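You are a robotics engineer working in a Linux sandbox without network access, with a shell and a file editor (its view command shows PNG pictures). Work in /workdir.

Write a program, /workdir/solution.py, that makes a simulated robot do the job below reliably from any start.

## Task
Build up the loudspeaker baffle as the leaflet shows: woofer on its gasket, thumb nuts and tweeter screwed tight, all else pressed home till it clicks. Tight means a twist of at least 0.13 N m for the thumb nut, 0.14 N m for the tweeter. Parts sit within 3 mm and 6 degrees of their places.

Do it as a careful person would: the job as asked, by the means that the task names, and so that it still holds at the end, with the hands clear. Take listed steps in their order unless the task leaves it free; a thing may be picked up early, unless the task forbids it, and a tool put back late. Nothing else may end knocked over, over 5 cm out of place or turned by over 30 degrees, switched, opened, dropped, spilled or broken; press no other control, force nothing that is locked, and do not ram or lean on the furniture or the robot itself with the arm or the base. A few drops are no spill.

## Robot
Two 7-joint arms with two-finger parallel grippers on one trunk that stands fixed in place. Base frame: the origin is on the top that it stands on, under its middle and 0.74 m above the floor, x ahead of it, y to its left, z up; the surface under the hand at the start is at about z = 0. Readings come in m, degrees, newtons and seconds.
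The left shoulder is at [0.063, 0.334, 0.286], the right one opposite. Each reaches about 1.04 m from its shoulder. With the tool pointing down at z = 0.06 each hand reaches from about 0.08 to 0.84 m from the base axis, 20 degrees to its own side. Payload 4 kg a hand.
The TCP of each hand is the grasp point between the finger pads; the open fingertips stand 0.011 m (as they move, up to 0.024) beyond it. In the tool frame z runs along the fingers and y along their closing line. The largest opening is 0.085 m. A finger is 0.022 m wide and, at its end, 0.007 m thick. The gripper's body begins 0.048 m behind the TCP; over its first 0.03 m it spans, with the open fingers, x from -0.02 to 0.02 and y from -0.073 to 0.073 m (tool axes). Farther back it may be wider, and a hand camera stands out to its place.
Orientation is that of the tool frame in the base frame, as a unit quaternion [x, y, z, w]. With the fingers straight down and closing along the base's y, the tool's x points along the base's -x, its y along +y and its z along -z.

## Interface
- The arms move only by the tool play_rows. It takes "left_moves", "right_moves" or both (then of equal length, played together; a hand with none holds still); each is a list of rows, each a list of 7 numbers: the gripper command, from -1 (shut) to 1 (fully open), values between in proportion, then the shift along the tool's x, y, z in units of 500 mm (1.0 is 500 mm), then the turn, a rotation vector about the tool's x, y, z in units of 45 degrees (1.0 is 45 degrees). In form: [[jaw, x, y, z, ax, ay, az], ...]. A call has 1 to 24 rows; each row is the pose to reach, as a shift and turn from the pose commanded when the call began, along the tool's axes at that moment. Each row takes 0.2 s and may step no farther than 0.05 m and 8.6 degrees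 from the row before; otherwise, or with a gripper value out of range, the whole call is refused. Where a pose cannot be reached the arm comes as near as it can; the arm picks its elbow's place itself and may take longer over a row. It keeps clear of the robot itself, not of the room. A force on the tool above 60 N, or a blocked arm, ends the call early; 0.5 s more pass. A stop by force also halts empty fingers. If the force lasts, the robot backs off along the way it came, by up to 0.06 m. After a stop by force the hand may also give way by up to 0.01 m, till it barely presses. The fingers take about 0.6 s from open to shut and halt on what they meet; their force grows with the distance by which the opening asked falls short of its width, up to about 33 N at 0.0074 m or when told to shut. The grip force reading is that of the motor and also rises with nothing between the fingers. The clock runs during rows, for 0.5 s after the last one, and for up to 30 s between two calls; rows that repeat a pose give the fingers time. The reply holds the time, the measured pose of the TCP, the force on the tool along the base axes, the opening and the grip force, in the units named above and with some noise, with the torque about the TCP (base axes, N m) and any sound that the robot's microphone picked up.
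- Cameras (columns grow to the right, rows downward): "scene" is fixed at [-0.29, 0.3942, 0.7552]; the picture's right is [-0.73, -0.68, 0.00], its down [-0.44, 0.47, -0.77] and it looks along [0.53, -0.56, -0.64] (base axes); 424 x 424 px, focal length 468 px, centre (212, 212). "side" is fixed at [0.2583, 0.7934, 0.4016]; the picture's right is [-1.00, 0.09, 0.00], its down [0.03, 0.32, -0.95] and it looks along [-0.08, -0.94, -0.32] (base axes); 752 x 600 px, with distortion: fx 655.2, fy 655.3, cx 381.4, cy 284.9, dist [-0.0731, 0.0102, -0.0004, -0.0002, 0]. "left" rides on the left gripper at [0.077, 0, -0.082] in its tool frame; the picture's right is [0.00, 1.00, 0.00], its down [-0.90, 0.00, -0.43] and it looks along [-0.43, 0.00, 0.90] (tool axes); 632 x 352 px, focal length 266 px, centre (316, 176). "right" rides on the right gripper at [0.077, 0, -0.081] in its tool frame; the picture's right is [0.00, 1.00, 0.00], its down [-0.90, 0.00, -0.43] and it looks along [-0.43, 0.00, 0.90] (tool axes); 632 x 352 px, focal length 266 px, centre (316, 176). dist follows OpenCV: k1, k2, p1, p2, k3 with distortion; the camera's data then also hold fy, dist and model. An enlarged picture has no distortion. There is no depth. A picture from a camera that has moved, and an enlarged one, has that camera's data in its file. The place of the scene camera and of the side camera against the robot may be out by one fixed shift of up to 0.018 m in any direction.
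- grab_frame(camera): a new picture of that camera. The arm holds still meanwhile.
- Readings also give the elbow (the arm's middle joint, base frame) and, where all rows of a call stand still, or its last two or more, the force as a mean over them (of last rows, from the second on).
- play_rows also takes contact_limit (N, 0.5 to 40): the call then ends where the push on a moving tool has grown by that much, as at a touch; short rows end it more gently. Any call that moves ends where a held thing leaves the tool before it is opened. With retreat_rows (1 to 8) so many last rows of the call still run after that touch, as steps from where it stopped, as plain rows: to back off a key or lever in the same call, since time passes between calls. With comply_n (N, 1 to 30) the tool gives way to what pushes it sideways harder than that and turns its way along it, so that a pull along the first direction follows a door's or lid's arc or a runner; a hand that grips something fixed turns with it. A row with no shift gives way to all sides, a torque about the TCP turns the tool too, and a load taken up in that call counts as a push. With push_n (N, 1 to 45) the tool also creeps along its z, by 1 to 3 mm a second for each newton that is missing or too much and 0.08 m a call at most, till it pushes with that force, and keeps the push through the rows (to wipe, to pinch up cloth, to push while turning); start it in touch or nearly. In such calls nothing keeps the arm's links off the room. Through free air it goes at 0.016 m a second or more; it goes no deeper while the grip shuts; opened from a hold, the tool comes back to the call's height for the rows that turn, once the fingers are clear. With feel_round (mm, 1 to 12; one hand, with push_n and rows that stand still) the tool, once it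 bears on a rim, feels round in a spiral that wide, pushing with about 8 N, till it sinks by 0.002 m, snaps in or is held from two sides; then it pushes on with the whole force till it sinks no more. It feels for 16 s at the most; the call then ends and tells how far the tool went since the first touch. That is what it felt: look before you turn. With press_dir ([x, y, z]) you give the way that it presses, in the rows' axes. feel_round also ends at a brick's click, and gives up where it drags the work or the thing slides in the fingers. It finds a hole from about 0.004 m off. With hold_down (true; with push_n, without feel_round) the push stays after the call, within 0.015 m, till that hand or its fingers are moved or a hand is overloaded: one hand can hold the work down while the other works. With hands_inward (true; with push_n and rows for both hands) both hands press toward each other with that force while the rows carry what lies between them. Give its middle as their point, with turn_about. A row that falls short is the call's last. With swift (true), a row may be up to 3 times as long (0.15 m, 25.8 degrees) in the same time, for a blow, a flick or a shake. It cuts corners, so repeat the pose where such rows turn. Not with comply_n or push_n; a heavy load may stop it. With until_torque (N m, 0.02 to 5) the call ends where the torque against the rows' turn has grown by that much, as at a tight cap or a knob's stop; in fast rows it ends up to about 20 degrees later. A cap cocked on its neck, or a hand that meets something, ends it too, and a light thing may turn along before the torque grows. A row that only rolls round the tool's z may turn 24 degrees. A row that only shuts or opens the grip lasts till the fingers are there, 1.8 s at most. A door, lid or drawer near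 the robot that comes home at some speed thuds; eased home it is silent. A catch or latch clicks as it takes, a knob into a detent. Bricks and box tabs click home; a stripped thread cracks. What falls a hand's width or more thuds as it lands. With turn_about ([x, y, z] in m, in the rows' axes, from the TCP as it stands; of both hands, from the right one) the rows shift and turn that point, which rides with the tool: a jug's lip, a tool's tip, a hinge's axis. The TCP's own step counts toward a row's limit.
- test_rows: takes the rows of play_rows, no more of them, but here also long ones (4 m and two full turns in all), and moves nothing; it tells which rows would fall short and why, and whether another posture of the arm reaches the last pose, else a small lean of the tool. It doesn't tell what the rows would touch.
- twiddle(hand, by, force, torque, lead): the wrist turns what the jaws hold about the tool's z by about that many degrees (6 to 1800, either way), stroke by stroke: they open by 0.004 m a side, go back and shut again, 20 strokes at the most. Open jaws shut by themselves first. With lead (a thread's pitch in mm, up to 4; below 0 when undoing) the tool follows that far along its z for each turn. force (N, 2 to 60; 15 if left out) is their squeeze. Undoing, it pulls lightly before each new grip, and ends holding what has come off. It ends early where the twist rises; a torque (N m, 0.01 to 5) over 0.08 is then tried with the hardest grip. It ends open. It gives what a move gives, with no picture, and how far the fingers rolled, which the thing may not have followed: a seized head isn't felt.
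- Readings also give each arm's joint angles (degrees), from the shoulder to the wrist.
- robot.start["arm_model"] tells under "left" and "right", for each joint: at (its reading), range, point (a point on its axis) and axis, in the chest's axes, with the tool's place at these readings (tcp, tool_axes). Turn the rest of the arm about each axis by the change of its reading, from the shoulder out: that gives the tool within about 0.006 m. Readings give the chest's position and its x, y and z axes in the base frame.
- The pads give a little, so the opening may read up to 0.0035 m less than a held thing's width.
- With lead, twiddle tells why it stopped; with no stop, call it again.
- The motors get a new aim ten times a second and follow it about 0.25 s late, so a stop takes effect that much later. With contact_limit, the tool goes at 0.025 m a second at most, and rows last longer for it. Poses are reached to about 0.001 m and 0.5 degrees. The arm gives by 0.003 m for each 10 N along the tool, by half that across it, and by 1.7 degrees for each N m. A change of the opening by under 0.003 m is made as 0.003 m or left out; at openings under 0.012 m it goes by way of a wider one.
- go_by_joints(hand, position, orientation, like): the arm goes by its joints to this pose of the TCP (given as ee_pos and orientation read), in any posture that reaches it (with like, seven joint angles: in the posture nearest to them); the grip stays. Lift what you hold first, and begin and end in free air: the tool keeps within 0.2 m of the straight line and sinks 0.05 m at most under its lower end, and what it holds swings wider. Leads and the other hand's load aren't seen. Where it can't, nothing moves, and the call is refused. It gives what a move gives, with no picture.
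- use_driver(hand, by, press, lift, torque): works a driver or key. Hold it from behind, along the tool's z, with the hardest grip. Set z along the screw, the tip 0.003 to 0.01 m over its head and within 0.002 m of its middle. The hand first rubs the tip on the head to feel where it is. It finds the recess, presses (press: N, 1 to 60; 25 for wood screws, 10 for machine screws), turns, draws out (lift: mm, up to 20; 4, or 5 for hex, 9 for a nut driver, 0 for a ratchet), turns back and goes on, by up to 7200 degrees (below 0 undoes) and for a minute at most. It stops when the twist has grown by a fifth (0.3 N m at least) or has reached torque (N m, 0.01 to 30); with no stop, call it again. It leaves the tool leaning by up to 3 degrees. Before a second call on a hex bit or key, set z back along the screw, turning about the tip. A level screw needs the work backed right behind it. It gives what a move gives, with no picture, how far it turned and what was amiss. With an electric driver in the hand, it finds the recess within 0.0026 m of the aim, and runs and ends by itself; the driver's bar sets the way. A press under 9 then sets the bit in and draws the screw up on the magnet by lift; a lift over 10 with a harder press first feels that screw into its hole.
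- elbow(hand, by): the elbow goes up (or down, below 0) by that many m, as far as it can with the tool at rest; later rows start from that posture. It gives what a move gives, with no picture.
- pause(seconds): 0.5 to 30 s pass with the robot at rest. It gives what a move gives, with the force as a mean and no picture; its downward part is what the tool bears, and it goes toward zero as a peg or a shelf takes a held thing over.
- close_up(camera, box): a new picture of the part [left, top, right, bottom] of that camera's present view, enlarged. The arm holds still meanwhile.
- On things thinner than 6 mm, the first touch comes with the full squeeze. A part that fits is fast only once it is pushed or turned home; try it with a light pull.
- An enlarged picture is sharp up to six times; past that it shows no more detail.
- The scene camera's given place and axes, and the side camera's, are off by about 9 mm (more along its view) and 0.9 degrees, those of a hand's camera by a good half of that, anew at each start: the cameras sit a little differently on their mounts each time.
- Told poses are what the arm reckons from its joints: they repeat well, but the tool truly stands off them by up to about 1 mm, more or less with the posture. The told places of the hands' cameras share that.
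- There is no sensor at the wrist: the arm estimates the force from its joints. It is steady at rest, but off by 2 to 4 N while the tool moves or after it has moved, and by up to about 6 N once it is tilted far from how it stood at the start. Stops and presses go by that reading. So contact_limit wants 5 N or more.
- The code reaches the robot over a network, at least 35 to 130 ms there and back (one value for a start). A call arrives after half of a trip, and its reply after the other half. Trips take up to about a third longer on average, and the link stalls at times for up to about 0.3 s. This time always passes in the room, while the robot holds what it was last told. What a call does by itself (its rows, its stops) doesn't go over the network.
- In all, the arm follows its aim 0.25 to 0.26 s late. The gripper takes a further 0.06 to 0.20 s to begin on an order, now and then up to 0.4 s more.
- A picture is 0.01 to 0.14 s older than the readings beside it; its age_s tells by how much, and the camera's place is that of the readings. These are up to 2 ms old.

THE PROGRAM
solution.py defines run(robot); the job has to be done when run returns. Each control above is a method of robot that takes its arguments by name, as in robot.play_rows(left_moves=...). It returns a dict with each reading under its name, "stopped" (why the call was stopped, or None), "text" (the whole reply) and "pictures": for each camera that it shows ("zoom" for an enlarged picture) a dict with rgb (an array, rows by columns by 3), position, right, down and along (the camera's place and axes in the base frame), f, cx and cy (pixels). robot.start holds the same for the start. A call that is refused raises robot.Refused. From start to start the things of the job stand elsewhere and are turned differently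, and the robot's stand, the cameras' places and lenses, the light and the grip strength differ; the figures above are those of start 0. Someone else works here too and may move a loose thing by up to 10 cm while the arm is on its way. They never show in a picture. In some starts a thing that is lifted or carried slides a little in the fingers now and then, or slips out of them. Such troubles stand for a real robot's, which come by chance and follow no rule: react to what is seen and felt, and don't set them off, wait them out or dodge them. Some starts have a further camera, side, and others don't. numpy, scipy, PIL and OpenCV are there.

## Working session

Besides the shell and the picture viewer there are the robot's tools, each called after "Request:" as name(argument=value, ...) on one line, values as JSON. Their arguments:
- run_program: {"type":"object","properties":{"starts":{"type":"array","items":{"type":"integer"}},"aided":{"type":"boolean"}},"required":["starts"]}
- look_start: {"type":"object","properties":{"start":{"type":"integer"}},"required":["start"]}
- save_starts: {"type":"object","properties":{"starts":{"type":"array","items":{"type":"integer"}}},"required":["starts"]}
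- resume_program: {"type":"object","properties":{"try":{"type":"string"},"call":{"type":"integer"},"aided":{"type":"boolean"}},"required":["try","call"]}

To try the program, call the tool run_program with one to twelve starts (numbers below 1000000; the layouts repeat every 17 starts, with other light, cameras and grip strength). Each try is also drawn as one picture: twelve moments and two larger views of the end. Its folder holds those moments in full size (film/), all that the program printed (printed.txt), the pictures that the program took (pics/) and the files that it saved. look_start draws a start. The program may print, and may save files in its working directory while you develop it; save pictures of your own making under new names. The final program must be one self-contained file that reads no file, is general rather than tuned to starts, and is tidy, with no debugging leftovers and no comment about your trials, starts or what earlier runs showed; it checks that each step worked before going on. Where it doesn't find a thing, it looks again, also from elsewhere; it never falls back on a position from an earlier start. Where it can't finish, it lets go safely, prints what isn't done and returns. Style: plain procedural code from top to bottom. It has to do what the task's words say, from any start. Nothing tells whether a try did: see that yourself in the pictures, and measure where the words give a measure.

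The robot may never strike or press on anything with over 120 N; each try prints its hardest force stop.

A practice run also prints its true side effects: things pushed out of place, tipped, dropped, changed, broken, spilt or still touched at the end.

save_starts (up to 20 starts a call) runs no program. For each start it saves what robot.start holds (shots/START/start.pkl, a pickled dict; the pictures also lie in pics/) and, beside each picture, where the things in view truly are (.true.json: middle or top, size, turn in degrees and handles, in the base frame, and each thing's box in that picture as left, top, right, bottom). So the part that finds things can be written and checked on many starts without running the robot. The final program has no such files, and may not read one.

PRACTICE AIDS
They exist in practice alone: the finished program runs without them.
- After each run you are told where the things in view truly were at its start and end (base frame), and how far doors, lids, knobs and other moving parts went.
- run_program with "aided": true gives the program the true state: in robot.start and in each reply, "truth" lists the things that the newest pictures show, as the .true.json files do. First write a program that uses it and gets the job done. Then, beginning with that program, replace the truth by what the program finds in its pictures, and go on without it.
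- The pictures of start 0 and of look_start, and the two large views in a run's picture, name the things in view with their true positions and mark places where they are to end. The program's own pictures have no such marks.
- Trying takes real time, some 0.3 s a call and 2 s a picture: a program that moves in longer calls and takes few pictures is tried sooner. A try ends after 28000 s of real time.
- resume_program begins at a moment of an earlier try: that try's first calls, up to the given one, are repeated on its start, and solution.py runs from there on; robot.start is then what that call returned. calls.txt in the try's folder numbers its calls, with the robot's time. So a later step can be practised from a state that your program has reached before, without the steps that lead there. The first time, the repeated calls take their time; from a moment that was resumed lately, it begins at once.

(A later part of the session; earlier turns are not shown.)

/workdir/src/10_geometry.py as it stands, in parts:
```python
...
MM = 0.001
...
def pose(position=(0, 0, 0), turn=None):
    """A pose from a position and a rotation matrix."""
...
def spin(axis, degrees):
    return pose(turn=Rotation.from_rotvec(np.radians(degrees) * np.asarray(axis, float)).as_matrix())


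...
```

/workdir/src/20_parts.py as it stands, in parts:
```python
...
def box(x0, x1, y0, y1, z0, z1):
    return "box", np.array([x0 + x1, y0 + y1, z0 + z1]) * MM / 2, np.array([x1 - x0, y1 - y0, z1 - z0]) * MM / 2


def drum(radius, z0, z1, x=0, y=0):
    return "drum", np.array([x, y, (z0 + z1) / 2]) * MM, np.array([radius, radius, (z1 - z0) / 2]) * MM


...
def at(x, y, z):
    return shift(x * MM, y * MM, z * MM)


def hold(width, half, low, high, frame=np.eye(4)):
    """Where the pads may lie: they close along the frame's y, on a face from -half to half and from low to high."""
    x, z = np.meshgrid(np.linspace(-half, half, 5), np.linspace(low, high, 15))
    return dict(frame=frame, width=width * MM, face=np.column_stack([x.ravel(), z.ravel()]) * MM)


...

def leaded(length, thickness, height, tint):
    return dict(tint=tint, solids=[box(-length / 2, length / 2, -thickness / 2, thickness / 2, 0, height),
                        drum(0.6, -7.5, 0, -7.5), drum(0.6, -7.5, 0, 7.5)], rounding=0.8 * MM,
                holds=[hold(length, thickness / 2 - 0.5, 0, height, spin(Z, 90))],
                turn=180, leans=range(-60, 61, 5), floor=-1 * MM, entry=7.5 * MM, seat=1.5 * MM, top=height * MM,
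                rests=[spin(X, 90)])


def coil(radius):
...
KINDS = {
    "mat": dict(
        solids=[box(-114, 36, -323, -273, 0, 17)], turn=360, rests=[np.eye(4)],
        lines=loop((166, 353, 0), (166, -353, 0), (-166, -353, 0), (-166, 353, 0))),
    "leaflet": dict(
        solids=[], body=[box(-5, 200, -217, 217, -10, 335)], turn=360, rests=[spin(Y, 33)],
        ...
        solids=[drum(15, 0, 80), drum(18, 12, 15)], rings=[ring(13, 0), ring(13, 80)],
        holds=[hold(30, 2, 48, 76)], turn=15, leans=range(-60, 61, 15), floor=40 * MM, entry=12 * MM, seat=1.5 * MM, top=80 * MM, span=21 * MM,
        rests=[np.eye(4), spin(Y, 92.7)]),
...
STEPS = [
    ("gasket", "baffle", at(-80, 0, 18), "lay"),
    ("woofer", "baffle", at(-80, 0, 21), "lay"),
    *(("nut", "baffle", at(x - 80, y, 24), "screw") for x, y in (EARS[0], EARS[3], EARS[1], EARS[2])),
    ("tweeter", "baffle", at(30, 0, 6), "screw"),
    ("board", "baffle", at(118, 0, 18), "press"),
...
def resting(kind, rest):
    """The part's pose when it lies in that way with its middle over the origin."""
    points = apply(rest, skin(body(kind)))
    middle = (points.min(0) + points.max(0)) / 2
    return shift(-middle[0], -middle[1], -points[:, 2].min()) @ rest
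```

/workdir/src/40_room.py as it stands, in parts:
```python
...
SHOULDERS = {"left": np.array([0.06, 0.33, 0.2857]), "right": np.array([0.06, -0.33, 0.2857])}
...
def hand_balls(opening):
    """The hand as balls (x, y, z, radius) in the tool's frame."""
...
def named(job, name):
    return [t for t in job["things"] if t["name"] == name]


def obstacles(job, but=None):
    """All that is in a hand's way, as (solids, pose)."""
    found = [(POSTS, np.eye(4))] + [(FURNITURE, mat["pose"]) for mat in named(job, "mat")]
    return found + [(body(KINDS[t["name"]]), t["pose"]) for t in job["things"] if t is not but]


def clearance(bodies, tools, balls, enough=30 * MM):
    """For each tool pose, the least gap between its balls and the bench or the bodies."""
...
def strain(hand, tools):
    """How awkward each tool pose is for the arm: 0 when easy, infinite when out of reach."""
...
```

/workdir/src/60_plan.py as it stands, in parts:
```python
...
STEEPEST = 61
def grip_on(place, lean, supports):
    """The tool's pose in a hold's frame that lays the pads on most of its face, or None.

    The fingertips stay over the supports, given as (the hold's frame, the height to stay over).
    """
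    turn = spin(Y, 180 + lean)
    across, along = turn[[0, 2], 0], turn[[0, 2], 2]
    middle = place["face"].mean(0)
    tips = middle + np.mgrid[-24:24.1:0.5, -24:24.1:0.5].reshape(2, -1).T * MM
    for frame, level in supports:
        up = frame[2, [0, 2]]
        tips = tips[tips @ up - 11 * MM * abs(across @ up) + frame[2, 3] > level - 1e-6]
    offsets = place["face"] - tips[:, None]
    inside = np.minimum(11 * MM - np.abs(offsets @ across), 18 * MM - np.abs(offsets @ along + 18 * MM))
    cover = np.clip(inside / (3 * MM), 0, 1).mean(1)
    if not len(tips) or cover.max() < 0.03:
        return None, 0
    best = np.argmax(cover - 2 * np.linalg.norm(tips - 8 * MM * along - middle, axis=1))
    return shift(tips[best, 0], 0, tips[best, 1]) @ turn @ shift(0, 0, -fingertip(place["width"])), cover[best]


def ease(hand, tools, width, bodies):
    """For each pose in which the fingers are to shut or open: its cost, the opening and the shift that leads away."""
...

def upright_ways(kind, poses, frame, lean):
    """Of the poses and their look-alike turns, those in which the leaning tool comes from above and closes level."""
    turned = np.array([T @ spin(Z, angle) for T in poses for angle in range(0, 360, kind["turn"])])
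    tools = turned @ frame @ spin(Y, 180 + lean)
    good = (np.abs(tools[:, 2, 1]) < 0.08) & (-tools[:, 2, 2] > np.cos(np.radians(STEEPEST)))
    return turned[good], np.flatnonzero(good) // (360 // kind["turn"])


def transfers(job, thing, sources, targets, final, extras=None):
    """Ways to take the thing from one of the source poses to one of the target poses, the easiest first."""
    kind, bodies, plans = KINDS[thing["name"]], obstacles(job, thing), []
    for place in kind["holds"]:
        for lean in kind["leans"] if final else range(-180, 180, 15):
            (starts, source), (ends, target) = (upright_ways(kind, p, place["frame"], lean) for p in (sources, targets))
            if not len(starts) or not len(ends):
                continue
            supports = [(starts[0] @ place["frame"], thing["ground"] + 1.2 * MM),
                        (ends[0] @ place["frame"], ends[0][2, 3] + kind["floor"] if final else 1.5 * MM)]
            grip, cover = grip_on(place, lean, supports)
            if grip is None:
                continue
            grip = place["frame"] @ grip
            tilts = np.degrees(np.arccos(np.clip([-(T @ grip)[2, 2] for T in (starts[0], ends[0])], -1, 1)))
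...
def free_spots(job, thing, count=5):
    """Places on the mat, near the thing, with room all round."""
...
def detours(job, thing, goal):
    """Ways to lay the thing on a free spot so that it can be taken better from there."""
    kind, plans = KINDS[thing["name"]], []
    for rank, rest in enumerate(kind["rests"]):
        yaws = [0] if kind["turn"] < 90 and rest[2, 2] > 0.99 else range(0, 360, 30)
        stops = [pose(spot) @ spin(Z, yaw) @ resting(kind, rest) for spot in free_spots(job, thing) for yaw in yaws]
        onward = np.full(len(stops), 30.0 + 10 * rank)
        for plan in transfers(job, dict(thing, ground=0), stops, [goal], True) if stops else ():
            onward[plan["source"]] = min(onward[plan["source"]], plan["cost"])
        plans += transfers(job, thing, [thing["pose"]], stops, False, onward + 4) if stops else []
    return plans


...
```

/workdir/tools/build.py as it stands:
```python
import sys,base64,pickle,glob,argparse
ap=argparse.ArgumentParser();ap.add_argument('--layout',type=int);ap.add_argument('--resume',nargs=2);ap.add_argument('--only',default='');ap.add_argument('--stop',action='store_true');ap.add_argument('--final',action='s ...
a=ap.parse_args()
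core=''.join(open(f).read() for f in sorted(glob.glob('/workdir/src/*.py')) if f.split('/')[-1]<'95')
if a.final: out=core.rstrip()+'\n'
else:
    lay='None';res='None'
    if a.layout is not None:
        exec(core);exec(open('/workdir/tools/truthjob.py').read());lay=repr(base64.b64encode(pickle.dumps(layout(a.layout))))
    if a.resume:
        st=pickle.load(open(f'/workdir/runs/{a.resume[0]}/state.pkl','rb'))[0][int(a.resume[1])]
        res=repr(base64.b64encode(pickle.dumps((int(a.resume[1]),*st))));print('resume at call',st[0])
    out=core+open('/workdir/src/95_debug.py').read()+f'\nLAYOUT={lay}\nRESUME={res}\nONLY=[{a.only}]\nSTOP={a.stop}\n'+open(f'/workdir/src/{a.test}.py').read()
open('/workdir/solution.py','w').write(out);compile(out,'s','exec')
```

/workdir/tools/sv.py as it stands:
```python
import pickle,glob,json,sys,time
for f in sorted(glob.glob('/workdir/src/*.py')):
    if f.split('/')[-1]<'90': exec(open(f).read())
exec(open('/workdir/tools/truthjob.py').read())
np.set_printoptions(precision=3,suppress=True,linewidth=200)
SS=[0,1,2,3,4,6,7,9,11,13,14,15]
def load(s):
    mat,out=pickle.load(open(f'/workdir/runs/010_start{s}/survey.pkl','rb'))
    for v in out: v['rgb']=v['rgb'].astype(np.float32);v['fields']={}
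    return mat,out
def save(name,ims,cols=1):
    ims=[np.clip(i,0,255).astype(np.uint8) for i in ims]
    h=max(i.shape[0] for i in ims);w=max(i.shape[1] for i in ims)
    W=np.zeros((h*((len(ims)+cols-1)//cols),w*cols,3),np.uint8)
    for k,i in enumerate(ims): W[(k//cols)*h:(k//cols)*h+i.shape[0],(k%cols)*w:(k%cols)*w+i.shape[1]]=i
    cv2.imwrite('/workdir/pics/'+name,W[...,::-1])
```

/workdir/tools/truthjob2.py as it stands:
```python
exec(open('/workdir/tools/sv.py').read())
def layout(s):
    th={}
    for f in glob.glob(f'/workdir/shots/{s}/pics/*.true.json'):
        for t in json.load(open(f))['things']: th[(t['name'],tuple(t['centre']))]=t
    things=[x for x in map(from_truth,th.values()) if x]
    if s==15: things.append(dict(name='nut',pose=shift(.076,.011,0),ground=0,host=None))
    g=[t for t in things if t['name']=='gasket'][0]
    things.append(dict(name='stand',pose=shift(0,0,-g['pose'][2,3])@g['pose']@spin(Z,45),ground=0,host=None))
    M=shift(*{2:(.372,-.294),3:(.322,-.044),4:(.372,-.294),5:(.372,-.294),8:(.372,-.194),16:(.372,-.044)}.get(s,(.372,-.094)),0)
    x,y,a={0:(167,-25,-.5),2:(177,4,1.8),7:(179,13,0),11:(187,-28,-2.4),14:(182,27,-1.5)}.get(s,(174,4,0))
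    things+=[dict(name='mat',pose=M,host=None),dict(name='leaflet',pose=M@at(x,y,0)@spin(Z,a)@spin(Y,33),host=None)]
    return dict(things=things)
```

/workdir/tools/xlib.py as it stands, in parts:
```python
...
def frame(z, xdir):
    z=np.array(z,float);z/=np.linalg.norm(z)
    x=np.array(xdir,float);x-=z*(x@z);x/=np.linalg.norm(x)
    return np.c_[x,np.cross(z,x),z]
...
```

View /workdir/pics/a.png

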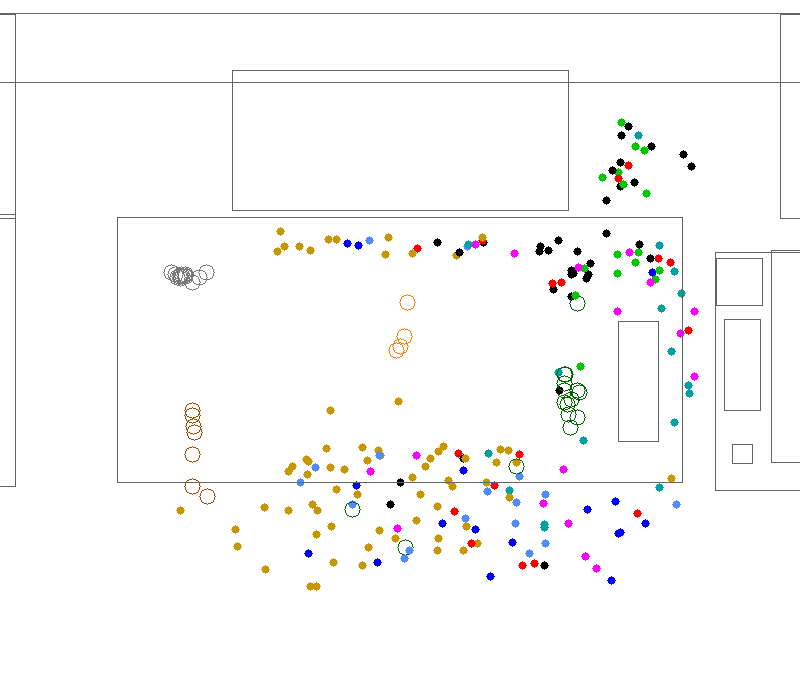

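```bash
cd /workdir && python - <<'E'
p='src/20_parts.py';s=open(p).read()
s=s.replace('''def hold(width, half, low, high, frame=np.eye(4)):
    """Where the pads may lie: they close along the frame's y, on a face from -half to half and from low to high."""
    x, z = np.meshgrid(np.linspace(-half, half, 5), np.linspace(low, high, 15))
    return dict(frame=frame, width=width * MM, face=np.column_stack([x.ravel(), z.ravel()]) * MM)
''','''def hold(width, half, low, high, frame=np.eye(4), fenced=False):
    """Where the pads may lie: they close along the frame's y, on a face from -half to half and from low to high.

    On a fenced face they may not reach beyond low.
    """
    x, z = np.meshgrid(np.linspace(-half, half, 5), np.linspace(low, high, 15))
    return dict(frame=frame, width=width * MM, face=np.column_stack([x.ravel(), z.ravel()]) * MM,
                fences=[(np.eye(4), low * MM)] if fenced else [])
''')
s=s.replace('''def leaded(length, thickness, height, tint):
    return dict(tint=tint, solids=[box(-length / 2, length / 2, -thickness / 2, thickness / 2, 0, height),
                        drum(0.6, -7.5, 0, -7.5), drum(0.6, -7.5, 0, 7.5)], rounding=0.8 * MM,
                holds=[hold(length, thickness / 2 - 0.5, 0, height, spin(Z, 90))],
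''','''def leaded(length, thickness, height, tint):
    middle, half = at(0, 0, height / 2), thickness / 2 - 0.5
    return dict(tint=tint, solids=[box(-length / 2, length / 2, -thickness / 2, thickness / 2, 0, height),
                                   drum(0.6, -7.5, 0, -7.5), drum(0.6, -7.5, 0, 7.5)], rounding=0.8 * MM,
                holds=[hold(length, half, 0, height, spin(Z, 90))],
                spares=[hold(length, half, 0, height / 2, middle @ spin(Z, 90) @ spin(Y, a), True) for a in (0, 180)]
                + [hold(height, half, 9, length / 2, middle @ spin(Z, 90) @ spin(X, a), True) for a in (90, -90)],
''')
s=s.replace('''        holds=[hold(30, 2, 48, 76)], turn=15,''','''        holds=[hold(30, 2, 48, 76)], spares=[hold(30, 2, 18, 44, fenced=True)], cant=16, turn=15,''')
open(p,'w').write(s)
p='src/60_plan.py';s=open(p).read()
s=s.replace('''    for frame, level in supports:
        up = frame[2, [0, 2]]
        tips = tips[tips @ up - 11 * MM * abs(across @ up) + frame[2, 3] > level - 1e-6]
''','''    for frame, level in supports + place["fences"]:
        up = frame[2, [0, 2]]
        lowest = tips @ up - 11 * MM * abs(across @ up) - 14 * MM * max(along @ up, 0)
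        tips = tips[lowest + frame[2, 3] > level - 1e-6]
''')
s=s.replace('''def upright_ways(kind, poses, frame, lean):
    """Of the poses and their look-alike turns, those in which the leaning tool comes from above and closes level."""
    turned = np.array([T @ spin(Z, angle) for T in poses for angle in range(0, 360, kind["turn"])])
    tools = turned @ frame @ spin(Y, 180 + lean)
    good = (np.abs(tools[:, 2, 1]) < 0.08) & (-tools[:, 2, 2] > np.cos(np.radians(STEEPEST)))
    return turned[good], np.flatnonzero(good) // (360 // kind["turn"])
''','''def upright_ways(kind, poses, frame, lean, cant):
    """Of the poses and their look-alike turns, those in which the leaning tool comes from above and closes level."""
    turned = np.array([T @ spin(Z, angle) for T in poses for angle in range(0, 360, kind["turn"])])
    tools = turned @ frame @ spin(Y, 180 + lean)
    good = (np.abs(tools[:, 2, 1]) < np.sin(np.radians(cant))) & (-tools[:, 2, 2] > np.cos(np.radians(STEEPEST)))
    return turned[good], np.flatnonzero(good) // (360 // kind["turn"])
''')
s=s.replace('''def transfers(job, thing, sources, targets, final, extras=None):
    """Ways to take the thing from one of the source poses to one of the target poses, the easiest first."""
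    kind, bodies, plans = KINDS[thing["name"]], obstacles(job, thing), []
    for place in kind["holds"]:
        for lean in kind["leans"] if final else range(-180, 180, 15):
            (starts, source), (ends, target) = (upright_ways(kind, p, place["frame"], lean) for p in (sources, targets))
''','''def transfers(job, thing, sources, targets, final, extras=None, spare=False):
    """Ways to take the thing from one of the source poses to one of the target poses, the easiest first."""
    kind, bodies, plans = KINDS[thing["name"]], obstacles(job, thing), []
    cant = kind.get("cant", 5) if spare else 5
    for place in kind["holds"] + (kind.get("spares", []) if spare else []):
        for lean in kind["leans"] if final else range(-180, 180, 15):
            (starts, source), (ends, target) = (upright_ways(kind, p, place["frame"], lean, cant) for p in (sources, targets))
''')
s=s.replace('''        plans += transfers(job, thing, [thing["pose"]], stops, False, onward + 4) if stops else []
    return plans
''','''        for spare in (False, True) if stops else ():
            if not any(plan["cost"] < 20 for plan in plans):
                plans += transfers(job, thing, [thing["pose"]], stops, False, onward + 4 + 3 * spare, spare)
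    return plans
''')
open(p,'w').write(s)
E
sed -i 's/upright_ways(kind,\[th\[.pose.\]\],place\[.frame.\],lean)/upright_ways(kind,[th["pose"]],place["frame"],lean,5)/' /tmp/c.py
python tools/plantest.py 0 1 2 3 4 5 6 7 8 > /tmp/p1 2>&1 & python tools/plantest.py 9 10 11 12 13 14 15 16 > /tmp/p2 2>&1; wait; cat /tmp/p1 /tmp/p2
```

```text
0 15s treb:L-30/60(5) bass:L-30/60(5) resi:L-45/45(6) tube:R12/12(6)>L-33/60(3)
1 26s treb:L-35/55(5) bass:R0/0(9)>L-35/55(5) resi:L0/0(12)>L-35/55(5) tube:R-15/-3(11)>L-33/60(3)
2 15s treb:R60/-30(9) bass:R60/-30(9) resi:R0/0(11)>R55/-35(8) tube:R12/12(7)#1>L-33/60(3)
3 15s treb:L-30/60(6) bass:L-35/55(5) resi:L30/30(11)>L-45/45(5)
4 42s treb:R-15/-15(13)>R60/-30(8) bass:R-15/-15(12)>R60/-30(7) resi:R0/0(33)>R0/0(33)>R0/0(33)> tube:R23/18(10)#7>L-33/60(3) tube:R-33/60(11)>L15/15(-0)
5 23s treb:R55/-35(8) bass:R15/15(12)>R60/-30(7) resi:R0/0(14)>R60/-30(8) tube:R-27/-27(13)>L-33/60(3)
6 20s treb:L-35/55(5) bass:R0/0(9)>L-35/55(5) resi:R0/0(15)>L-30/60(5)
7 24s treb:L45/45(20)#2>R55/-35(9) bass:R15/15(8)>L-45/45(4) resi:L0/0(8)>L-45/45(5)
8 18s treb:R60/-30(9) bass:L0/0(10)>L60/-30(7) resi:R0/0(11)>R60/-30(7)
9 27s treb:R-45/-45(18)>L-35/55(6) bass:L-35/55(6) resi:R-15/-15(10)>L-45/45(5) tube:R-27/-27(7)>R-33/60(3) tube:L3/3(6)>L-33/60(3)
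10 17s treb:R0/0(9)#1>L-35/55(6) bass:R60/-30(9) resi:R0/0(9)>L-30/60(6)
11 17s treb:R-15/-15(9)>L-30/60(6) bass:R-30/-30(10)>L-35/55(4) resi:L-30/60(5)
12 27s treb:R0/0(9)>L-30/60(5) bass:R60/-30(7) resi:R-15/-15(10)>L-45/45(5) tube:R3/3(6)>R-33/60(3) tube:R27/27(8)>L-33/60(3)
13 27s treb:R-15/-15(14)>L-35/55(5) bass:L15/15(9)>L-35/55(5) resi:L-30/60(6) tube:R-33/60(9)>R0/0(-0) tube:R12/12(7)>R-33/60(4)
14 27s treb:R0/0(12)>L-30/60(5) bass:L-45/45(4) resi:R0/0(8)>L-30/60(5) tube:R3/3(6)>L-33/60(3)
15 13s treb:R60/-30(10) bass:L-30/60(7) resi:R-30/-30(10)>L-40/50(5)
16 23s treb:L30/30(10)>L-35/55(5) bass:R-45/45(7) resi:L15/15(9)>L-35/55(5) tube:R-27/-27(8)#1>L-33/60(3)
```

```bash
cd /workdir && cat > /tmp/f.py <<'E'
import sys
S=int(sys.argv[1]);name=sys.argv[2]
exec(open('/workdir/tools/truthjob2.py').read())
job=layout(S)
mat=named(job,'mat')[0]['pose']
print('baffle',named(job,'baffle')[0]['pose'][:2,[0,3]])
for nm,host,place,how in STEPS:
    c=[t for t in job['things'] if t['name']==nm and not t['host']]
    if not c: continue
    th=c[0];goal=[t for t in job['things'] if t['name']==host][0]['pose']@place
    if nm==name:
        kind=KINDS[nm];print(S,nm,'goal',goal[:3,3],'spots',np.round(free_spots(job,th),2).tolist())
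        place=kind['holds'][0];bodies=obstacles(job,th)
        names=['posts','furn']+[t['name'] for t in job['things'] if t is not th]
        for lean in (-60,-45,-30,30,45,60):
            ends,_=upright_ways(kind,[goal],place['frame'],lean,5)
            grip,cover=grip_on(place,lean,[(ends[0]@place['frame'],ends[0][2,3]+kind['floor']),(resting(kind,spin(X,90*np.sign(lean)))@place['frame'],1.2*MM)][:1])
            for T in ends@place['frame']@grip:
                bl=[(n,k,round(1000*clearance([([so],b[1])],T[None],hand_balls(place['width']+.008))[0])) for n,b in zip(names,bodies) for k,so in enumerate(b[0])]
                print('  ',lean,T[:3,2].round(1),[round(float(strain(h,T[None])[0]),1) for h in SHOULDERS],[round(float(ease(h,T[None],place['width'],bodies)[0][0]),1) for h in SHOULDERS],[b for b in bl if b[2]<2])
    th['pose']=goal;th['host']=1
E
python /tmp/f.py 4 resistor; python /tmp/f.py 2 resistor
```

```text
baffle [[-0.035  0.431]
 [-0.999 -0.303]]
4 resistor goal [ 0.448 -0.422  0.03 ] spots [[0.18, -0.6, 0.0], [0.48, -0.6, 0.0], [0.28, -0.5, 0.0], [0.46, -0.52, 0.0], [0.26, -0.28, 0.0]]
   -60 [ 0.9 -0.  -0.5] [inf, inf] [inf, inf] [('posts', 0, 0), ('posts', 1, 0), ('posts', 2, 0), ('posts', 3, 0), ('posts', 4, 0), ('furn', 0, 0), ('furn', 1, 0), ('furn', 2, 0), ('furn', 3, 0), ('furn', 4, 0), ('furn', 5, 0), ('furn', 6, 0), ('furn', 7, 0), ('furn', 8, 0), ('furn', 9, 0), ('furn', 10, 0), ('baffle', 0, -2), ('baffle', 1, 0), ('baffle', 2, 0), ('baffle', 3, 0), ('baffle', 4, 0), ('baffle', 5, 0), ('baffle', 6, 0), ('gasket', 0, 0), ('woofer', 0, 0), ('woofer', 1, 0), ('woofer', 2, 0), ('woofer', 3, 0), ('woofer', 4, 0), ('woofer', 5, 0), ('woofer', 6, 0), ('woofer', 7, 0), ('woofer', 8, 0), ('woofer', 9, 0), ('nut', 0, 0), ('nut', 1, 0), ('nut', 0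, 0), ('nut', 1, 0), ('nut', 0, 0), ('nut', 1, 0), ('nut', 0, 0), ('nut', 1, 0), ('tweeter', 0, 0), ('tweeter', 1, 0), ('tweeter', 2, 0), ('tube', 0, 0), ('tube', 1, 0), ('tube', 0, 0), ('tube', 1, 0), ('board', 0, 0), ('board', 1, 0), ('board', 2, 0), ('large coil', 0, 0), ('large coil', 1, 0), ('large coil', 2, 0), ('small coil', 0, 0), ('small coil', 1, 0), ('small coil', 2, 0), ('bass capacitor', 0, 0), ('bass capacitor', 1, 0), ('bass capacitor', 2, 0), ('treble capacitor', 0, 0), ('treble capacitor', 1, 0), ('treble capacitor', 2, 0), ('stand', 0, 0), ('stand', 1, 0), ('mat', 0, 0), ('leaflet', 0, 0)]
   -60 [-0.9  0.  -0.5] [inf, inf] [inf, inf] [('posts', 0, 0), ('posts', 1, 0), ('posts', 2, 0), ('posts', 3, 0), ('posts', 4, 0), ('furn', 0, 0), ('furn', 1, 0), ('furn', 2, 0), ('furn', 3, 0), ('furn', 4, 0), ('furn', 5, 0), ('furn', 6, 0), ('furn', 7, 0), ('furn', 8, 0), ('furn', 9, 0), ('furn', 10, 0), ('baffle', 0, 0), ('baffle', 1, 0), ('baffle', 2, 0), ('baffle', 3, 0), ('baffle', 4, 0), ('baffle', 5, 0), ('baffle', 6, 0), ('gasket', 0, 0), ('woofer', 0, 0), ('woofer', 1, 0), ('woofer', 2, 0), ('woofer', 3, 0), ('woofer', 4, 0), ('woofer', 5, 0), ('woofer', 6, 0), ('woofer', 7, 0), ('woofer', 8, 0), ('woofer', 9, 0), ('nut', 0, 0), ('nut', 1, 0), ('nut', 0, 0), ('nut', 1, 0), ('nut', 0, 0), ('nut', 1, 0), ('nut', 0, 0), ('nut', 1, 0), ('tweeter', 0, 0), ('tweeter', 1, 0), ('tweeter', 2, 0), ('tube', 0, 0), ('tube', 1, 0), ('tube', 0, 0), ('tube', 1, 0), ('board', 0, 0), ('board', 1, 0), ('board', 2, 0), ('large coil', 0, 0), ('large coil', 1, 0), ('large coil', 2, 0), ('small coil', 0, 0), ('small coil', 1, 0), ('small coil', 2, 0), ('bass capacitor', 0, 0), ('bass capacitor', 1, 0), ('bass capacitor', 2, 0), ('treble capacitor', 0, 0), ('treble capacitor', 1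, 0), ('treble capacitor', 2, 0), ('stand', 0, 0), ('stand', 1, 0), ('mat', 0, 0), ('leaflet', 0, -101)]
   -45 [ 0.7 -0.  -0.7] [inf, inf] [inf, inf] [('board', 0, 0)]
   -45 [-0.7  0.  -0.7] [inf, 0.0] [inf, inf] [('board', 0, 0), ('leaflet', 0, -25)]
   -30 [ 0.5 -0.  -0.9] [inf, inf] [inf, inf] [('board', 0, 0)]
   -30 [-0.5  0.  -0.9] [inf, 0.0] [inf, 0.9] [('board', 0, 0)]
   30 [-0.5  0.  -0.9] [inf, inf] [inf, inf] [('board', 0, 0)]
   30 [ 0.5 -0.  -0.9] [inf, inf] [inf, inf] [('board', 0, 0)]
   45 [-0.7  0.  -0.7] [inf, inf] [inf, inf] [('board', 0, 0), ('leaflet', 0, -20)]
   45 [ 0.7 -0.  -0.7] [inf, inf] [inf, inf] [('board', 0, 0)]
   60 [-0.9  0.  -0.5] [inf, inf] [inf, inf] [('board', 0, 0), ('leaflet', 0, -101)]
   60 [ 0.9 -0.  -0.5] [inf, inf] [inf, inf] [('board', 0, 0)]
baffle [[ 0.     0.372]
 [-1.    -0.29 ]]
2 resistor goal [ 0.393 -0.408  0.03 ] spots [[0.48, -0.6, 0.0], [0.18, -0.6, 0.0], [0.22, -0.5, 0.0], [0.42, -0.5, 0.0], [0.34, -0.5, 0.0]]
   -60 [ 0.9  0.  -0.5] [inf, inf] [inf, inf] [('posts', 0, 0), ('posts', 1, -23), ('posts', 2, 0), ('posts', 3, 0), ('posts', 4, 0), ('furn', 0, 0), ('furn', 1, 0), ('furn', 2, 0), ('furn', 3, 0), ('furn', 4, 0), ('furn', 5, 0), ('furn', 6, 0), ('furn', 7, 0), ('furn', 8, 0), ('furn', 9, 0), ('furn', 10, 0), ('baffle', 0, -2), ('baffle', 1, 0), ('baffle', 2, 0), ('baffle', 3, 0), ('baffle', 4, 0), ('baffle', 5, 0), ('baffle', 6, 0), ('gasket', 0, 0), ('woofer', 0, 0), ('woofer', 1, 0), ('woofer', 2, 0), ('woofer', 3, 0), ('woofer', 4, 0), ('woofer', 5, 0), ('woofer', 6, 0), ('woofer', 7, 0), ('woofer', 8, 0), ('woofer', 9, 0), ('nut', 0, 0), ('nut', 1, 0), ('nut', 0, 0), ('nut', 1, 0), ('nut', 0, 0), ('nut', 1, 0), ('nut', 0, 0), ('nut', 1, 0), ('tweeter', 0, 0), ('tweeter', 1, 0), ('tweeter', 2, 0), ('tube',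 0, 0), ('tube', 1, 0), ('tube', 0, 0), ('tube', 1, 0), ('board', 0, 0), ('board', 1, 0), ('board', 2, 0), ('large coil', 0, 0), ('large coil', 1, 0), ('large coil', 2, 0), ('small coil', 0, 0), ('small coil', 1, 0), ('small coil', 2, 0), ('bass capacitor', 0, 0), ('bass capacitor', 1, 0), ('bass capacitor', 2, 0), ('treble capacitor', 0, 0), ('treble capacitor', 1, 0), ('treble capacitor', 2, 0), ('stand', 0, 0), ('stand', 1, 0), ('mat', 0, 0), ('leaflet', 0, 0)]
   -60 [-0.9  0.  -0.5] [inf, 0.6] [inf, inf] [('posts', 0, 0), ('posts', 1, 0), ('posts', 2, 0), ('posts', 3, 0), ('posts', 4, 0), ('furn', 0, 0), ('furn', 1, 0), ('furn', 2, 0), ('furn', 3, 0), ('furn', 4, 0), ('furn', 5, 0), ('furn', 6, 0), ('furn', 7, 0), ('furn', 8, 0), ('furn', 9, 0), ('furn', 10, 0), ('baffle', 0, 0), ('baffle', 1, 0), ('baffle', 2, 0), ('baffle', 3, 0), ('baffle', 4, 0), ('baffle', 5, 0), ('baffle', 6, 0), ('gasket', 0, 0), ('woofer', 0, 0), ('woofer', 1, 0), ('woofer', 2, 0), ('woofer', 3, 0), ('woofer', 4, 0), ('woofer', 5, 0), ('woofer', 6, 0), ('woofer', 7, 0), ('woofer', 8, 0), ('woofer', 9, 0), ('nut', 0, 0), ('nut', 1, 0), ('nut', 0, 0), ('nut', 1, 0), ('nut', 0, 0), ('nut', 1, 0), ('nut', 0, 0), ('nut', 1, 0), ('tweeter', 0, 0), ('tweeter', 1, 0), ('tweeter', 2, 0), ('tube', 0, 0), ('tube', 1, 0), ('tube', 0, 0), ('tube', 1, 0), ('board', 0, 0), ('board', 1, 0), ('board', 2, 0), ('large coil', 0, 0), ('large coil', 1, 0), ('large coil', 2, 0), ('small coil', 0, 0), ('small coil', 1, 0), ('small coil', 2, 0), ('bass capacitor', 0, 0), ('bass capacitor', 1, 0), ('bass capacitor', 2, 0), ('treble capacitor', 0, 0), ('treble capacitor', 1, 0), ('treble capacitor', 2, 0), ('stand', 0, 0), ('stand', 1, 0), ('mat', 0, 0), ('leaflet', 0, -49)]
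   -45 [ 0.7  0.  -0.7] [inf, inf] [inf, inf] [('board', 0, 0)]
   -45 [-0.7  0.  -0.7] [inf, 0.0] [inf, 0.5] [('board', 0, 0)]
   -30 [ 0.5  0.  -0.9] [inf, inf] [inf, inf] [('board', 0, 0)]
   -30 [-0.5  0.  -0.9] [inf, 0.0] [inf, 0.4] [('board', 0, 0)]
   30 [-0.5  0.  -0.9] [inf, inf] [inf, inf] [('board', 0, 0)]
   30 [ 0.5 -0.  -0.9] [inf, inf] [inf, inf] [('board', 0, 0)]
   45 [-0.7  0.  -0.7] [inf, inf] [inf, inf] [('board', 0, 0)]
   45 [ 0.7 -0.  -0.7] [inf, inf] [inf, inf] [('board', 0, 0)]
   60 [-0.9  0.  -0.5] [inf, inf] [inf, inf] [('board', 0, 0), ('leaflet', 0, -49)]
   60 [ 0.9 -0.  -0.5] [inf, inf] [inf, inf] [('posts', 1, -23), ('board', 0, 0)]
```

```bash
cd /workdir && cat > /tmp/f.py <<'E'
import sys
S=int(sys.argv[1]);name=sys.argv[2]
exec(open('/workdir/tools/truthjob2.py').read())
job=layout(S)
for nm,host,place,how in STEPS:
    c=[t for t in job['things'] if t['name']==nm and not t['host']]
    if not c: continue
    th=c[0];goal=[t for t in job['things'] if t['name']==host][0]['pose']@place
    if nm==name:
        kind=KINDS[nm]
        place=kind['holds'][0];bodies=obstacles(job,th)
        stops=[pose(spot)@spin(Z,yaw)@resting(kind,kind['rests'][0]) for spot in free_spots(job,th) for yaw in range(0,360,30)]
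        for lean in (-40,-35,-30,30,35):
            ends,_=upright_ways(kind,[goal],place['frame'],lean,5);starts,src=upright_ways(kind,stops,place['frame'],lean,5)
            grip,cover=grip_on(place,lean,[(ends[0]@place['frame'],ends[0][2,3]+kind['floor']),(starts[0]@place['frame'],1.2*MM)])
            print(lean,cover,ease('right',ends@place['frame']@grip,place['width'],bodies)[0],np.sort(ease('right',starts@place['frame']@grip,place['width'],bodies)[0])[:5],clearance([],(starts@place['frame']@grip)[:1],hand_balls(.048)))
        P=transfers(job,dict(th,ground=0),stops,[goal],True);print([(p['source'],round(p['cost'],1)) for p in P])
        P=transfers(job,th,[th['pose']],stops,False);print([(p['end'][:2,3].round(2),round(p['cost'],1)) for p in P][:5])
    th['pose']=goal;th['host']=1
E
python /tmp/f.py 4 resistor
```

```text
-40 0.1635045832355927 [inf inf] [0.12  0.12  0.129 0.252 0.402] [0.002]
-35 0.18747191043428163 [inf inf] [0.144 0.322 0.371 0.415 0.443] [0.002]
-30 0.2136807310010523 [inf inf] [0.342 0.459 0.479 0.769 0.812] [0.002]
30 0.2136807310010522 [inf inf] [inf inf inf inf inf] [-0.028]
35 0.1874719104342815 [inf inf] [inf inf inf inf inf] [-0.017]
[]
[(array([ 0.48, -0.6 ]), np.float64(-0.7)), (array([ 0.49, -0.6 ]), np.float64(-0.5)), (array([ 0.48, -0.6 ]), np.float64(-0.3)), (array([ 0.49, -0.6 ]), np.float64(-0.3)), (array([ 0.48, -0.6 ]), np.float64(-0.2))]
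```

```bash
cd /workdir && python tools/build.py --test 96_map --only 7,8,9,10
```

```text
(no output)
```

Request:
run_program(starts=[0,2,3,6])

```text
start 0: the program ran to its end; ended at 1268 s after 801 calls; force stops 0; side effects: ls red is still touched; picture: runs/011_start0/film.png
truly, at the start (base frame, m): loudspeaker baffle middle [0.389, -0.099, 0.018], turned -92.0 degrees; woofer gasket middle [0.276, 0.164, 0.01], turned 106.0 degrees; woofer middle [0.464, 0.182, 0.026], turned -84.0 degrees; thumb nut middle [0.098, 0.074, 0.007], turned -100.0 degrees; thumb nut middle [0.235, 0.023, 0.007], turned -71.0 degrees; thumb nut middle [0.076, 0.018, 0.007], turned 120.0 degrees; thumb nut middle [0.248, -0.22, 0.007], turned -125.0 degrees; tweeter middle [0.352, -0.319, 0.018], turned 106.0 degrees; port tube middle [0.627, -0.408, 0.017], turned -38.0 degrees; port tube middle [0.467, -0.329, 0.017], turned -117.0 degrees; crossover board middle [0.125, -0.101, 0.013], turned 178.0 degrees; large coil middle [0.183, -0.363, 0.01], turned -122.0 degrees; small coil middle [0.155, -0.238, 0.01], turned 109.0 degrees; bass capacitor middle [0.243, -0.167, 0.007], turned 90.0 degrees; treble capacitor middle [0.238, -0.113, 0.005], turned 32.0 degrees; ceramic resistor middle [0.259, -0.323, 0.005], turned -180.0 degrees
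truly, at the end (base frame, m): loudspeaker baffle middle [0.388, -0.1, 0.018], turned -93.0 degrees; woofer gasket middle [0.276, 0.164, 0.01], turned 106.0 degrees; woofer middle [0.464, 0.182, 0.026], turned -84.0 degrees; thumb nut middle [0.098, 0.074, 0.007], turned -100.0 degrees; thumb nut middle [0.235, 0.023, 0.007], turned -71.0 degrees; thumb nut middle [0.076, 0.018, 0.007], turned 120.0 degrees; thumb nut middle [0.248, -0.22, 0.007], turned -125.0 degrees; tweeter middle [0.352, -0.319, 0.018], turned 106.0 degrees; port tube middle [0.627, -0.408, 0.017], turned -38.0 degrees; port tube middle [0.467, -0.329, 0.017], turned -117.0 degrees; crossover board middle [0.383, -0.217, 0.031], turned -93.0 degrees; large coil middle [0.183, -0.363, 0.01], turned -122.0 degrees; small coil middle [0.155, -0.238, 0.01], turned 109.0 degrees; bass capacitor middle [0.35, -0.231, 0.057], turned 85.0 degrees; treble capacitor middle [0.18, -0.138, 0.005], turned 89.0 degrees; ceramic resistor middle [0.259, -0.323, 0.005], turned -180.0 degrees
failed 8 its place is not seen
failed 9 no way leads there

start 2: the program ran to its end; ended at 1462 s after 994 calls; force stops 0; side effects: ls yellow is still touched; picture: runs/011_start2/film.png
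truly, at the start (base frame, m): loudspeaker baffle middle [0.372, -0.29, 0.018], turned -90.0 degrees; woofer gasket middle [0.297, -0.035, 0.01], turned 90.0 degrees; woofer middle [0.462, -0.02, 0.026], turned -90.0 degrees; thumb nut middle [0.107, -0.211, 0.007], turned -10.0 degrees; thumb nut middle [0.246, -0.429, 0.007], turned 97.0 degrees; thumb nut middle [0.177, -0.341, 0.007], turned 135.0 degrees; thumb nut middle [0.216, -0.178, 0.007], turned -1.0 degrees; tweeter middle [0.482, -0.588, 0.018], turned -90.0 degrees; port tube middle [0.496, -0.48, 0.017], turned -97.0 degrees; port tube middle [0.577, -0.569, 0.017], turned -40.0 degrees; crossover board middle [0.321, -0.516, 0.013], turned -88.0 degrees; large coil middle [0.084, -0.558, 0.01], turned 140.0 degrees; small coil middle [0.195, -0.403, 0.01], turned -1.0 degrees; bass capacitor middle [0.108, -0.46, 0.007], turned -40.0 degrees; treble capacitor middle [0.181, -0.472, 0.005], turned -23.0 degrees; ceramic resistor middle [0.425, -0.621, 0.005], turned -101.0 degrees
truly, at the end (base frame, m): loudspeaker baffle middle [0.369, -0.29, 0.018], turned -91.0 degrees; woofer gasket middle [0.297, -0.035, 0.01], turned 90.0 degrees; woofer middle [0.462, -0.02, 0.026], turned -90.0 degrees; thumb nut middle [0.107, -0.211, 0.007], turned -10.0 degrees; thumb nut middle [0.246, -0.429, 0.007], turned 97.0 degrees; thumb nut middle [0.177, -0.341, 0.007], turned 135.0 degrees; thumb nut middle [0.216, -0.178, 0.007], turned -1.0 degrees; tweeter middle [0.482, -0.588, 0.018], turned -90.0 degrees; port tube middle [0.496, -0.48, 0.017], turned -97.0 degrees; port tube middle [0.577, -0.569, 0.017], turned -40.0 degrees; crossover board middle [0.366, -0.408, 0.031], turned -91.0 degrees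; large coil middle [0.084, -0.558, 0.01], turned 140.0 degrees; small coil middle [0.195, -0.403, 0.01], turned -1.0 degrees; bass capacitor middle [0.108, -0.46, 0.007], turned -40.0 degrees; treble capacitor middle [0.365, -0.4, 0.054], turned -92.0 degrees; ceramic resistor middle [0.425, -0.621, 0.005], turned -101.0 degrees
failed 8 no way leads there

start 3: the program crashed; ended at 1226 s after 834 calls; force stops 0; side effects: ls yellow is still touched; picture: runs/011_start3/film.png
truly, at the start (base frame, m): loudspeaker baffle middle [0.322, -0.04, 0.018], turned -90.0 degrees; woofer gasket middle [0.219, 0.213, 0.01], turned 103.0 degrees; woofer middle [0.413, 0.207, 0.026], turned -93.0 degrees; thumb nut middle [0.452, 0.082, 0.007], turned -70.0 degrees; thumb nut middle [0.177, -0.076, 0.007], turned -52.0 degrees; thumb nut middle [0.096, -0.018, 0.007], turned -19.0 degrees; thumb nut middle [0.148, 0.036, 0.007], turned -158.0 degrees; tweeter middle [0.544, -0.317, 0.018], turned 80.0 degrees; port tube middle [0.452, -0.22, 0.017], turned 155.0 degrees; port tube middle [0.411, -0.276, 0.017], turned 171.0 degrees; crossover board middle [0.242, -0.255, 0.013], turned 89.0 degrees; large coil middle [0.419, -0.36, 0.01], turned -159.0 degrees; small coil middle [0.112, -0.126, 0.01], turned -105.0 degrees; bass capacitor middle [0.449, -0.067, 0.007], turned -171.0 degrees; treble capacitor middle [0.455, -0.137, 0.005], turned -62.0 degrees; ceramic resistor middle [0.101, -0.224, 0.005], turned -78.0 degrees
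truly, at the end (base frame, m): loudspeaker baffle middle [0.321, -0.041, 0.018], turned -91.0 degrees; woofer gasket middle [0.219, 0.213, 0.01], turned 103.0 degrees; woofer middle [0.413, 0.207, 0.026], turned -93.0 degrees; thumb nut middle [0.452, 0.082, 0.007], turned -70.0 degrees; thumb nut middle [0.177, -0.076, 0.007], turned -52.0 degrees; thumb nut middle [0.096, -0.018, 0.007], turned -19.0 degrees; thumb nut middle [0.148, 0.036, 0.007], turned -158.0 degrees; tweeter middle [0.544, -0.317, 0.018], turned 80.0 degrees; port tube middle [0.452, -0.22, 0.017], turned 155.0 degrees; port tube middle [0.411, -0.276, 0.017], turned 171.0 degrees; crossover board middle [0.319, -0.159, 0.031], turned -91.0 degrees; large coil middle [0.419, -0.36, 0.01], turned -159.0 degrees; small coil middle [0.112, -0.126, 0.01], turned -105.0 degrees; bass capacitor middle [0.449, -0.067, 0.007], turned -171.0 degrees; treble capacitor middle [0.317, -0.159, 0.052], turned -91.0 degrees; ceramic resistor middle [0.101, -0.224, 0.005], turned -78.0 degrees
failed 8 row 1 steps farther than a row can; nothing moved
Traceback (most recent call last):
  File "solution.py", line 1647, in run
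    try: recover(job)
         ~~~~~~~^^^^^
  File "solution.py", line 1339, in recover
    set_down(job, load["start"], load["thing"]["ground"], load["taking"])
    ~~~~~~~~^^^^^^^^^^^^^^^^^^^^^^^^^^^^^^^^^^^^^^^^^^^^^^^^^^^^^^^^^^^^^
  File "solution.py", line 1320, in set_down
    travel(job, hand, pose(away) @ end @ inverse(load["held"]), load)
    ~~~~~~^^^^^^^^^^^^^^^^^^^^^^^^^^^^^^^^^^^^^^^^^^^^^^^^^^^^^^^^^^^
  File "solution.py", line 701, in travel
    require(not play(job, hand, tools)["stopped"], "the hand was stopped on its way")
                ~~~~^^^^^^^^^^^^^^^^^^
  File "solution.py", line 625, in play
    reply = command(job, "play_rows", **rows_from(job, hand, some), **options)
  File "solution.py", line 1549, in command
    try: r = _command(job, control, **k)
             ~~~~~~~~^^^^^^^^^^^^^^^^^^^
  File "solution.py", line 588, in command
    reply = getattr(job["robot"], control)(**arguments)
Refused: row 1 steps farther than a row can; nothing moved

start 6: the program ran to its end; ended at 909 s after 585 calls; force stops 0; side effects: ls red is still touched; picture: runs/011_start6/film.png
truly, at the start (base frame, m): loudspeaker baffle middle [0.372, -0.09, 0.018], turned -90.0 degrees; woofer gasket middle [0.297, 0.165, 0.01], turned 90.0 degrees; woofer middle [0.466, 0.179, 0.026], turned -90.0 degrees; thumb nut middle [0.148, 0.112, 0.007], turned -86.0 degrees; thumb nut middle [0.151, -0.177, 0.007], turned -51.0 degrees; thumb nut middle [0.501, 0.05, 0.007], turned 137.0 degrees; thumb nut middle [0.231, -0.24, 0.007], turned -10.0 degrees; tweeter middle [0.656, -0.371, 0.018], turned -162.0 degrees; port tube middle [0.518, -0.352, 0.04], turned -85.0 degrees; port tube middle [0.438, -0.308, 0.017], turned -91.0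 degrees; crossover board middle [0.275, -0.307, 0.013], turned -83.0 degrees; large coil middle [0.155, -0.401, 0.01], turned -76.0 degrees; small coil middle [0.501, -0.178, 0.01], turned -97.0 degrees; bass capacitor middle [0.485, -0.418, 0.007], turned 111.0 degrees; treble capacitor middle [0.22, -0.056, 0.005], turned 11.0 degrees; ceramic resistor middle [0.326, -0.454, 0.005], turned 77.0 degrees
truly, at the end (base frame, m): loudspeaker baffle middle [0.375, -0.098, 0.018], turned -89.0 degrees; woofer gasket middle [0.297, 0.166, 0.01], turned 91.0 degrees; woofer middle [0.466, 0.179, 0.026], turned -90.0 degrees; thumb nut middle [0.148, 0.112, 0.007], turned -86.0 degrees; thumb nut middle [0.151, -0.177, 0.007], turned -51.0 degrees; thumb nut middle [0.501, 0.05, 0.007], turned 137.0 degrees; thumb nut middle [0.231, -0.24, 0.007], turned -10.0 degrees; tweeter middle [0.656, -0.371, 0.018], turned -162.0 degrees; port tube middle [0.518, -0.352, 0.04], turned -85.0 degrees; port tube middle [0.438, -0.308, 0.017], turned -91.0 degrees; crossover board middle [0.376, -0.216, 0.031], turned -89.0 degrees; large coil middle [0.155, -0.401, 0.01], turned -76.0 degrees; small coil middle [0.501, -0.178, 0.01], turned -97.0 degrees; bass capacitor middle [0.359, -0.211, 0.057], turned 90.0 degrees; treble capacitor middle [0.418, -0.462, 0.005], turned -1.0 degrees; ceramic resistor middle [0.326, -0.454, 0.005], turned 77.0 degrees
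failed 8 the part does not click home
failed 9 no way leads there
```

```bash
cd /workdir; for s in 0 2; do echo "## $s"; grep -E "^(MAP|TROUBLE|PLAN|===|LOWER|SEAT|FOUND|FAILED)" runs/011_start$s/log.txt | cut -c1-110 | tr '\n' ';' | cut -c1-4500; echo; done
```

```text
## 0
FOUND tweeter [348.0, -315.0, 18.0] [0.0, 0.0, 1.0];FOUND tube [464.0, -326.0, 18.0] [-1.0, -0.0, -0.0];FOUND tube [625.0, -406.0, 18.0] [-1.0, 0.0, -0.0];FOUND board [124.0, -96.0, 13.0] [0.0, 0.0, 1.0];FOUND large coil [180.0, -359.0, 10.0] [0.0, 0.0, 1.0];FOUND small coil [153.0, -233.0, 10.0] [0.0, 0.0, 1.0];FOUND bass capacitor [243.0, -163.0, 7.0] [0.0, 1.0, 0.0];FOUND treble capacitor [239.0, -111.0, 5.0] [0.0, 1.0, 0.0];FOUND resistor [257.0, -320.0, 4.0] [0.0, 1.0, 0.0];FOUND nut [247.0, -216.0, 7.0] [0.0, 0.0, 1.0];FOUND nut [74.0, 27.0, 7.0] [0.0, 0.0, 1.0];FOUND gasket [277.0, 165.0, 10.0] [0.0, 0.0, 1.0];FOUND nut [235.0, 24.0, 7.0] [0.0, 0.0, 1.0];FOUND nut [98.0, 74.0, 7.0] [0.0, 0.0, 1.0];FOUND woofer [465.0, 183.0, 26.0] [0.0, 0.0, 1.0];=== STEP 7 board;PLAN board l final 1.3 0 0 [124.0, -96.0, 0.0];LOWER 1.0;SEAT [0.2, -0.1, 1.4];=== STEP 8 treble capacitor;PLAN treble capacitor l final 5.4 -30 60 [234.0, -104.0, 5.0];MAP treble capacitor [] [];MAP treble capacitor [-3, -2.4, -1.8, -1.2, -0.6, 0, 0.6, 1.2, 1.8, 2.4, 3] [-1.5, -1, -0.5, 0, 0.5, 1, 1.5];LOWER -0.2;SEAT [0.0, 0.0, -2.8];TROUBLE the part does not click home;SEAT [0.0, 0.0, -3.0];TROUBLE the part does not click home;SEAT None;TROUBLE the part is not on its place;FOUND treble capacitor [393.0, -221.0, 35.0] [0.0, 1.0, 0.0];PLAN treble capacitor r detour 8.0 0 0 [386.0, -221.0, 35.0];PLAN treble capacitor l final 4.8 -35 55 [176.0, -21.0, 5.0];MAP treble capacitor [] [];MAP treble capacitor [] [];MAP treble capacitor [-3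, -2.4, -1.8, -1.2, -0.6, 0, 0.6, 1.2, 1.8, 2.4, 3] [-1.5, -1, -0.5, 0, 0.5, 1, 1.5];LOWER 1.8;SEAT None;TROUBLE the part is not on its place;FOUND treble capacitor [393.0, -216.0, 35.0] [0.0, 1.0, 0.0];PLAN treble capacitor l detour 8.3 0 0 [387.0, -215.0, 35.0];PLAN treble capacitor l final 4.9 -35 55 [174.0, -138.0, 5.0];MAP treble capacitor [] [];MAP treble capacitor [] [];TROUBLE its place is not seen;PLAN treble capacitor l final 9.0 55 -35 [174.0, -138.0, 5.0];TROUBLE its place is not seen;PLAN treble capacitor l final 9.0 55 -35 [174.0, -139.0, 5.0];TROUBLE its place is not seen;PLAN treble capacitor l final 9.0 55 -35 [174.0, -138.0, 5.0];TROUBLE its place is not seen;FAILED its place is not seen;=== STEP 9 bass capacitor;PLAN bass capacitor l final 4.3 -35 55 [234.0, -163.0, 7.0];TROUBLE its place is not seen;TROUBLE no way leads there;TROUBLE no way leads there;TROUBLE no way leads there;TROUBLE no way leads there;TROUBLE no way leads there;TROUBLE no way leads there;TROUBLE no way leads there;FAILED no way leads there;TROUBLE no way leads there;

## 2
FOUND board [326.0, -515.0, 13.0] [0.0, 0.0, 1.0];FOUND tweeter [487.0, -587.0, 18.0] [0.0, 0.0, 1.0];FOUND tube [581.0, -568.0, 18.0] [-1.0, -0.0, -0.0];FOUND tube [502.0, -478.0, 18.0] [-1.0, 0.0, -0.0];FOUND resistor [429.0, -618.0, 5.0] [0.0, 1.0, 0.0];FOUND large coil [89.0, -558.0, 10.0] [0.0, 0.0, 1.0];FOUND small coil [200.0, -403.0, 10.0] [0.0, 0.0, 1.0];FOUND bass capacitor [111.0, -462.0, 7.0] [0.0, 1.0, 0.0];FOUND treble capacitor [184.0, -473.0, 5.0] [0.0, 1.0, 0.0];FOUND nut [251.0, -429.0, 7.0] [0.0, 0.0, 1.0];FOUND nut [221.0, -178.0, 7.0] [0.0, 0.0, 1.0];FOUND nut [182.0, -341.0, 7.0] [0.0, 0.0, 1.0];FOUND nut [113.0, -212.0, 7.0] [0.0, 0.0, 1.0];FOUND gasket [301.0, -34.0, 10.0] [0.0, 0.0, 1.0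];FOUND woofer [466.0, -19.0, 26.0] [0.0, 0.0, 1.0];=== STEP 7 board;PLAN board r final 1.6 0 0 [326.0, -515.0, -0.0];LOWER 1.1;SEAT [-0.1, -0.1, 1.1];=== STEP 8 treble capacitor;PLAN treble capacitor r final 9.2 60 -30 [188.0, -467.0, 5.0];MAP treble capacitor [] [];MAP treble capacitor [] [];MAP treble capacitor [] [];TROUBLE the part does not go in;PLAN treble capacitor r final 9.2 60 -30 [183.0, -466.0, 5.0];MAP treble capacitor [] [];MAP treble capacitor [] [];MAP treble capacitor [] [];TROUBLE the part does not go in;PLAN treble capacitor r final 9.2 60 -30 [183.0, -466.0, 5.0];MAP treble capacitor [] [];MAP treble capacitor [] [];MAP treble capacitor [] [];TROUBLE the part does not go in;PLAN treble capacitor r final 17.6 40 -50 [183.0, -467.0, 5.0];TROUBLE the fingers did not get the part;FOUND treble capacitor [125.0, -403.0, 5.0] [0.0, 1.0, 0.0];PLAN treble capacitor r final 13.7 50 -40 [128.0, -396.0, 5.0];MAP treble capacitor [] [];MAP treble capacitor [] [];MAP treble capacitor [] [];TROUBLE the part does not go in;PLAN treble capacitor r final 16.0 45 -45 [125.0, -396.0, 5.0];MAP treble capacitor [] [];TROUBLE its place is not seen;TROUBLE no way leads there;TROUBLE no way leads there;FAILED no way leads there;TROUBLE no way leads there;
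```

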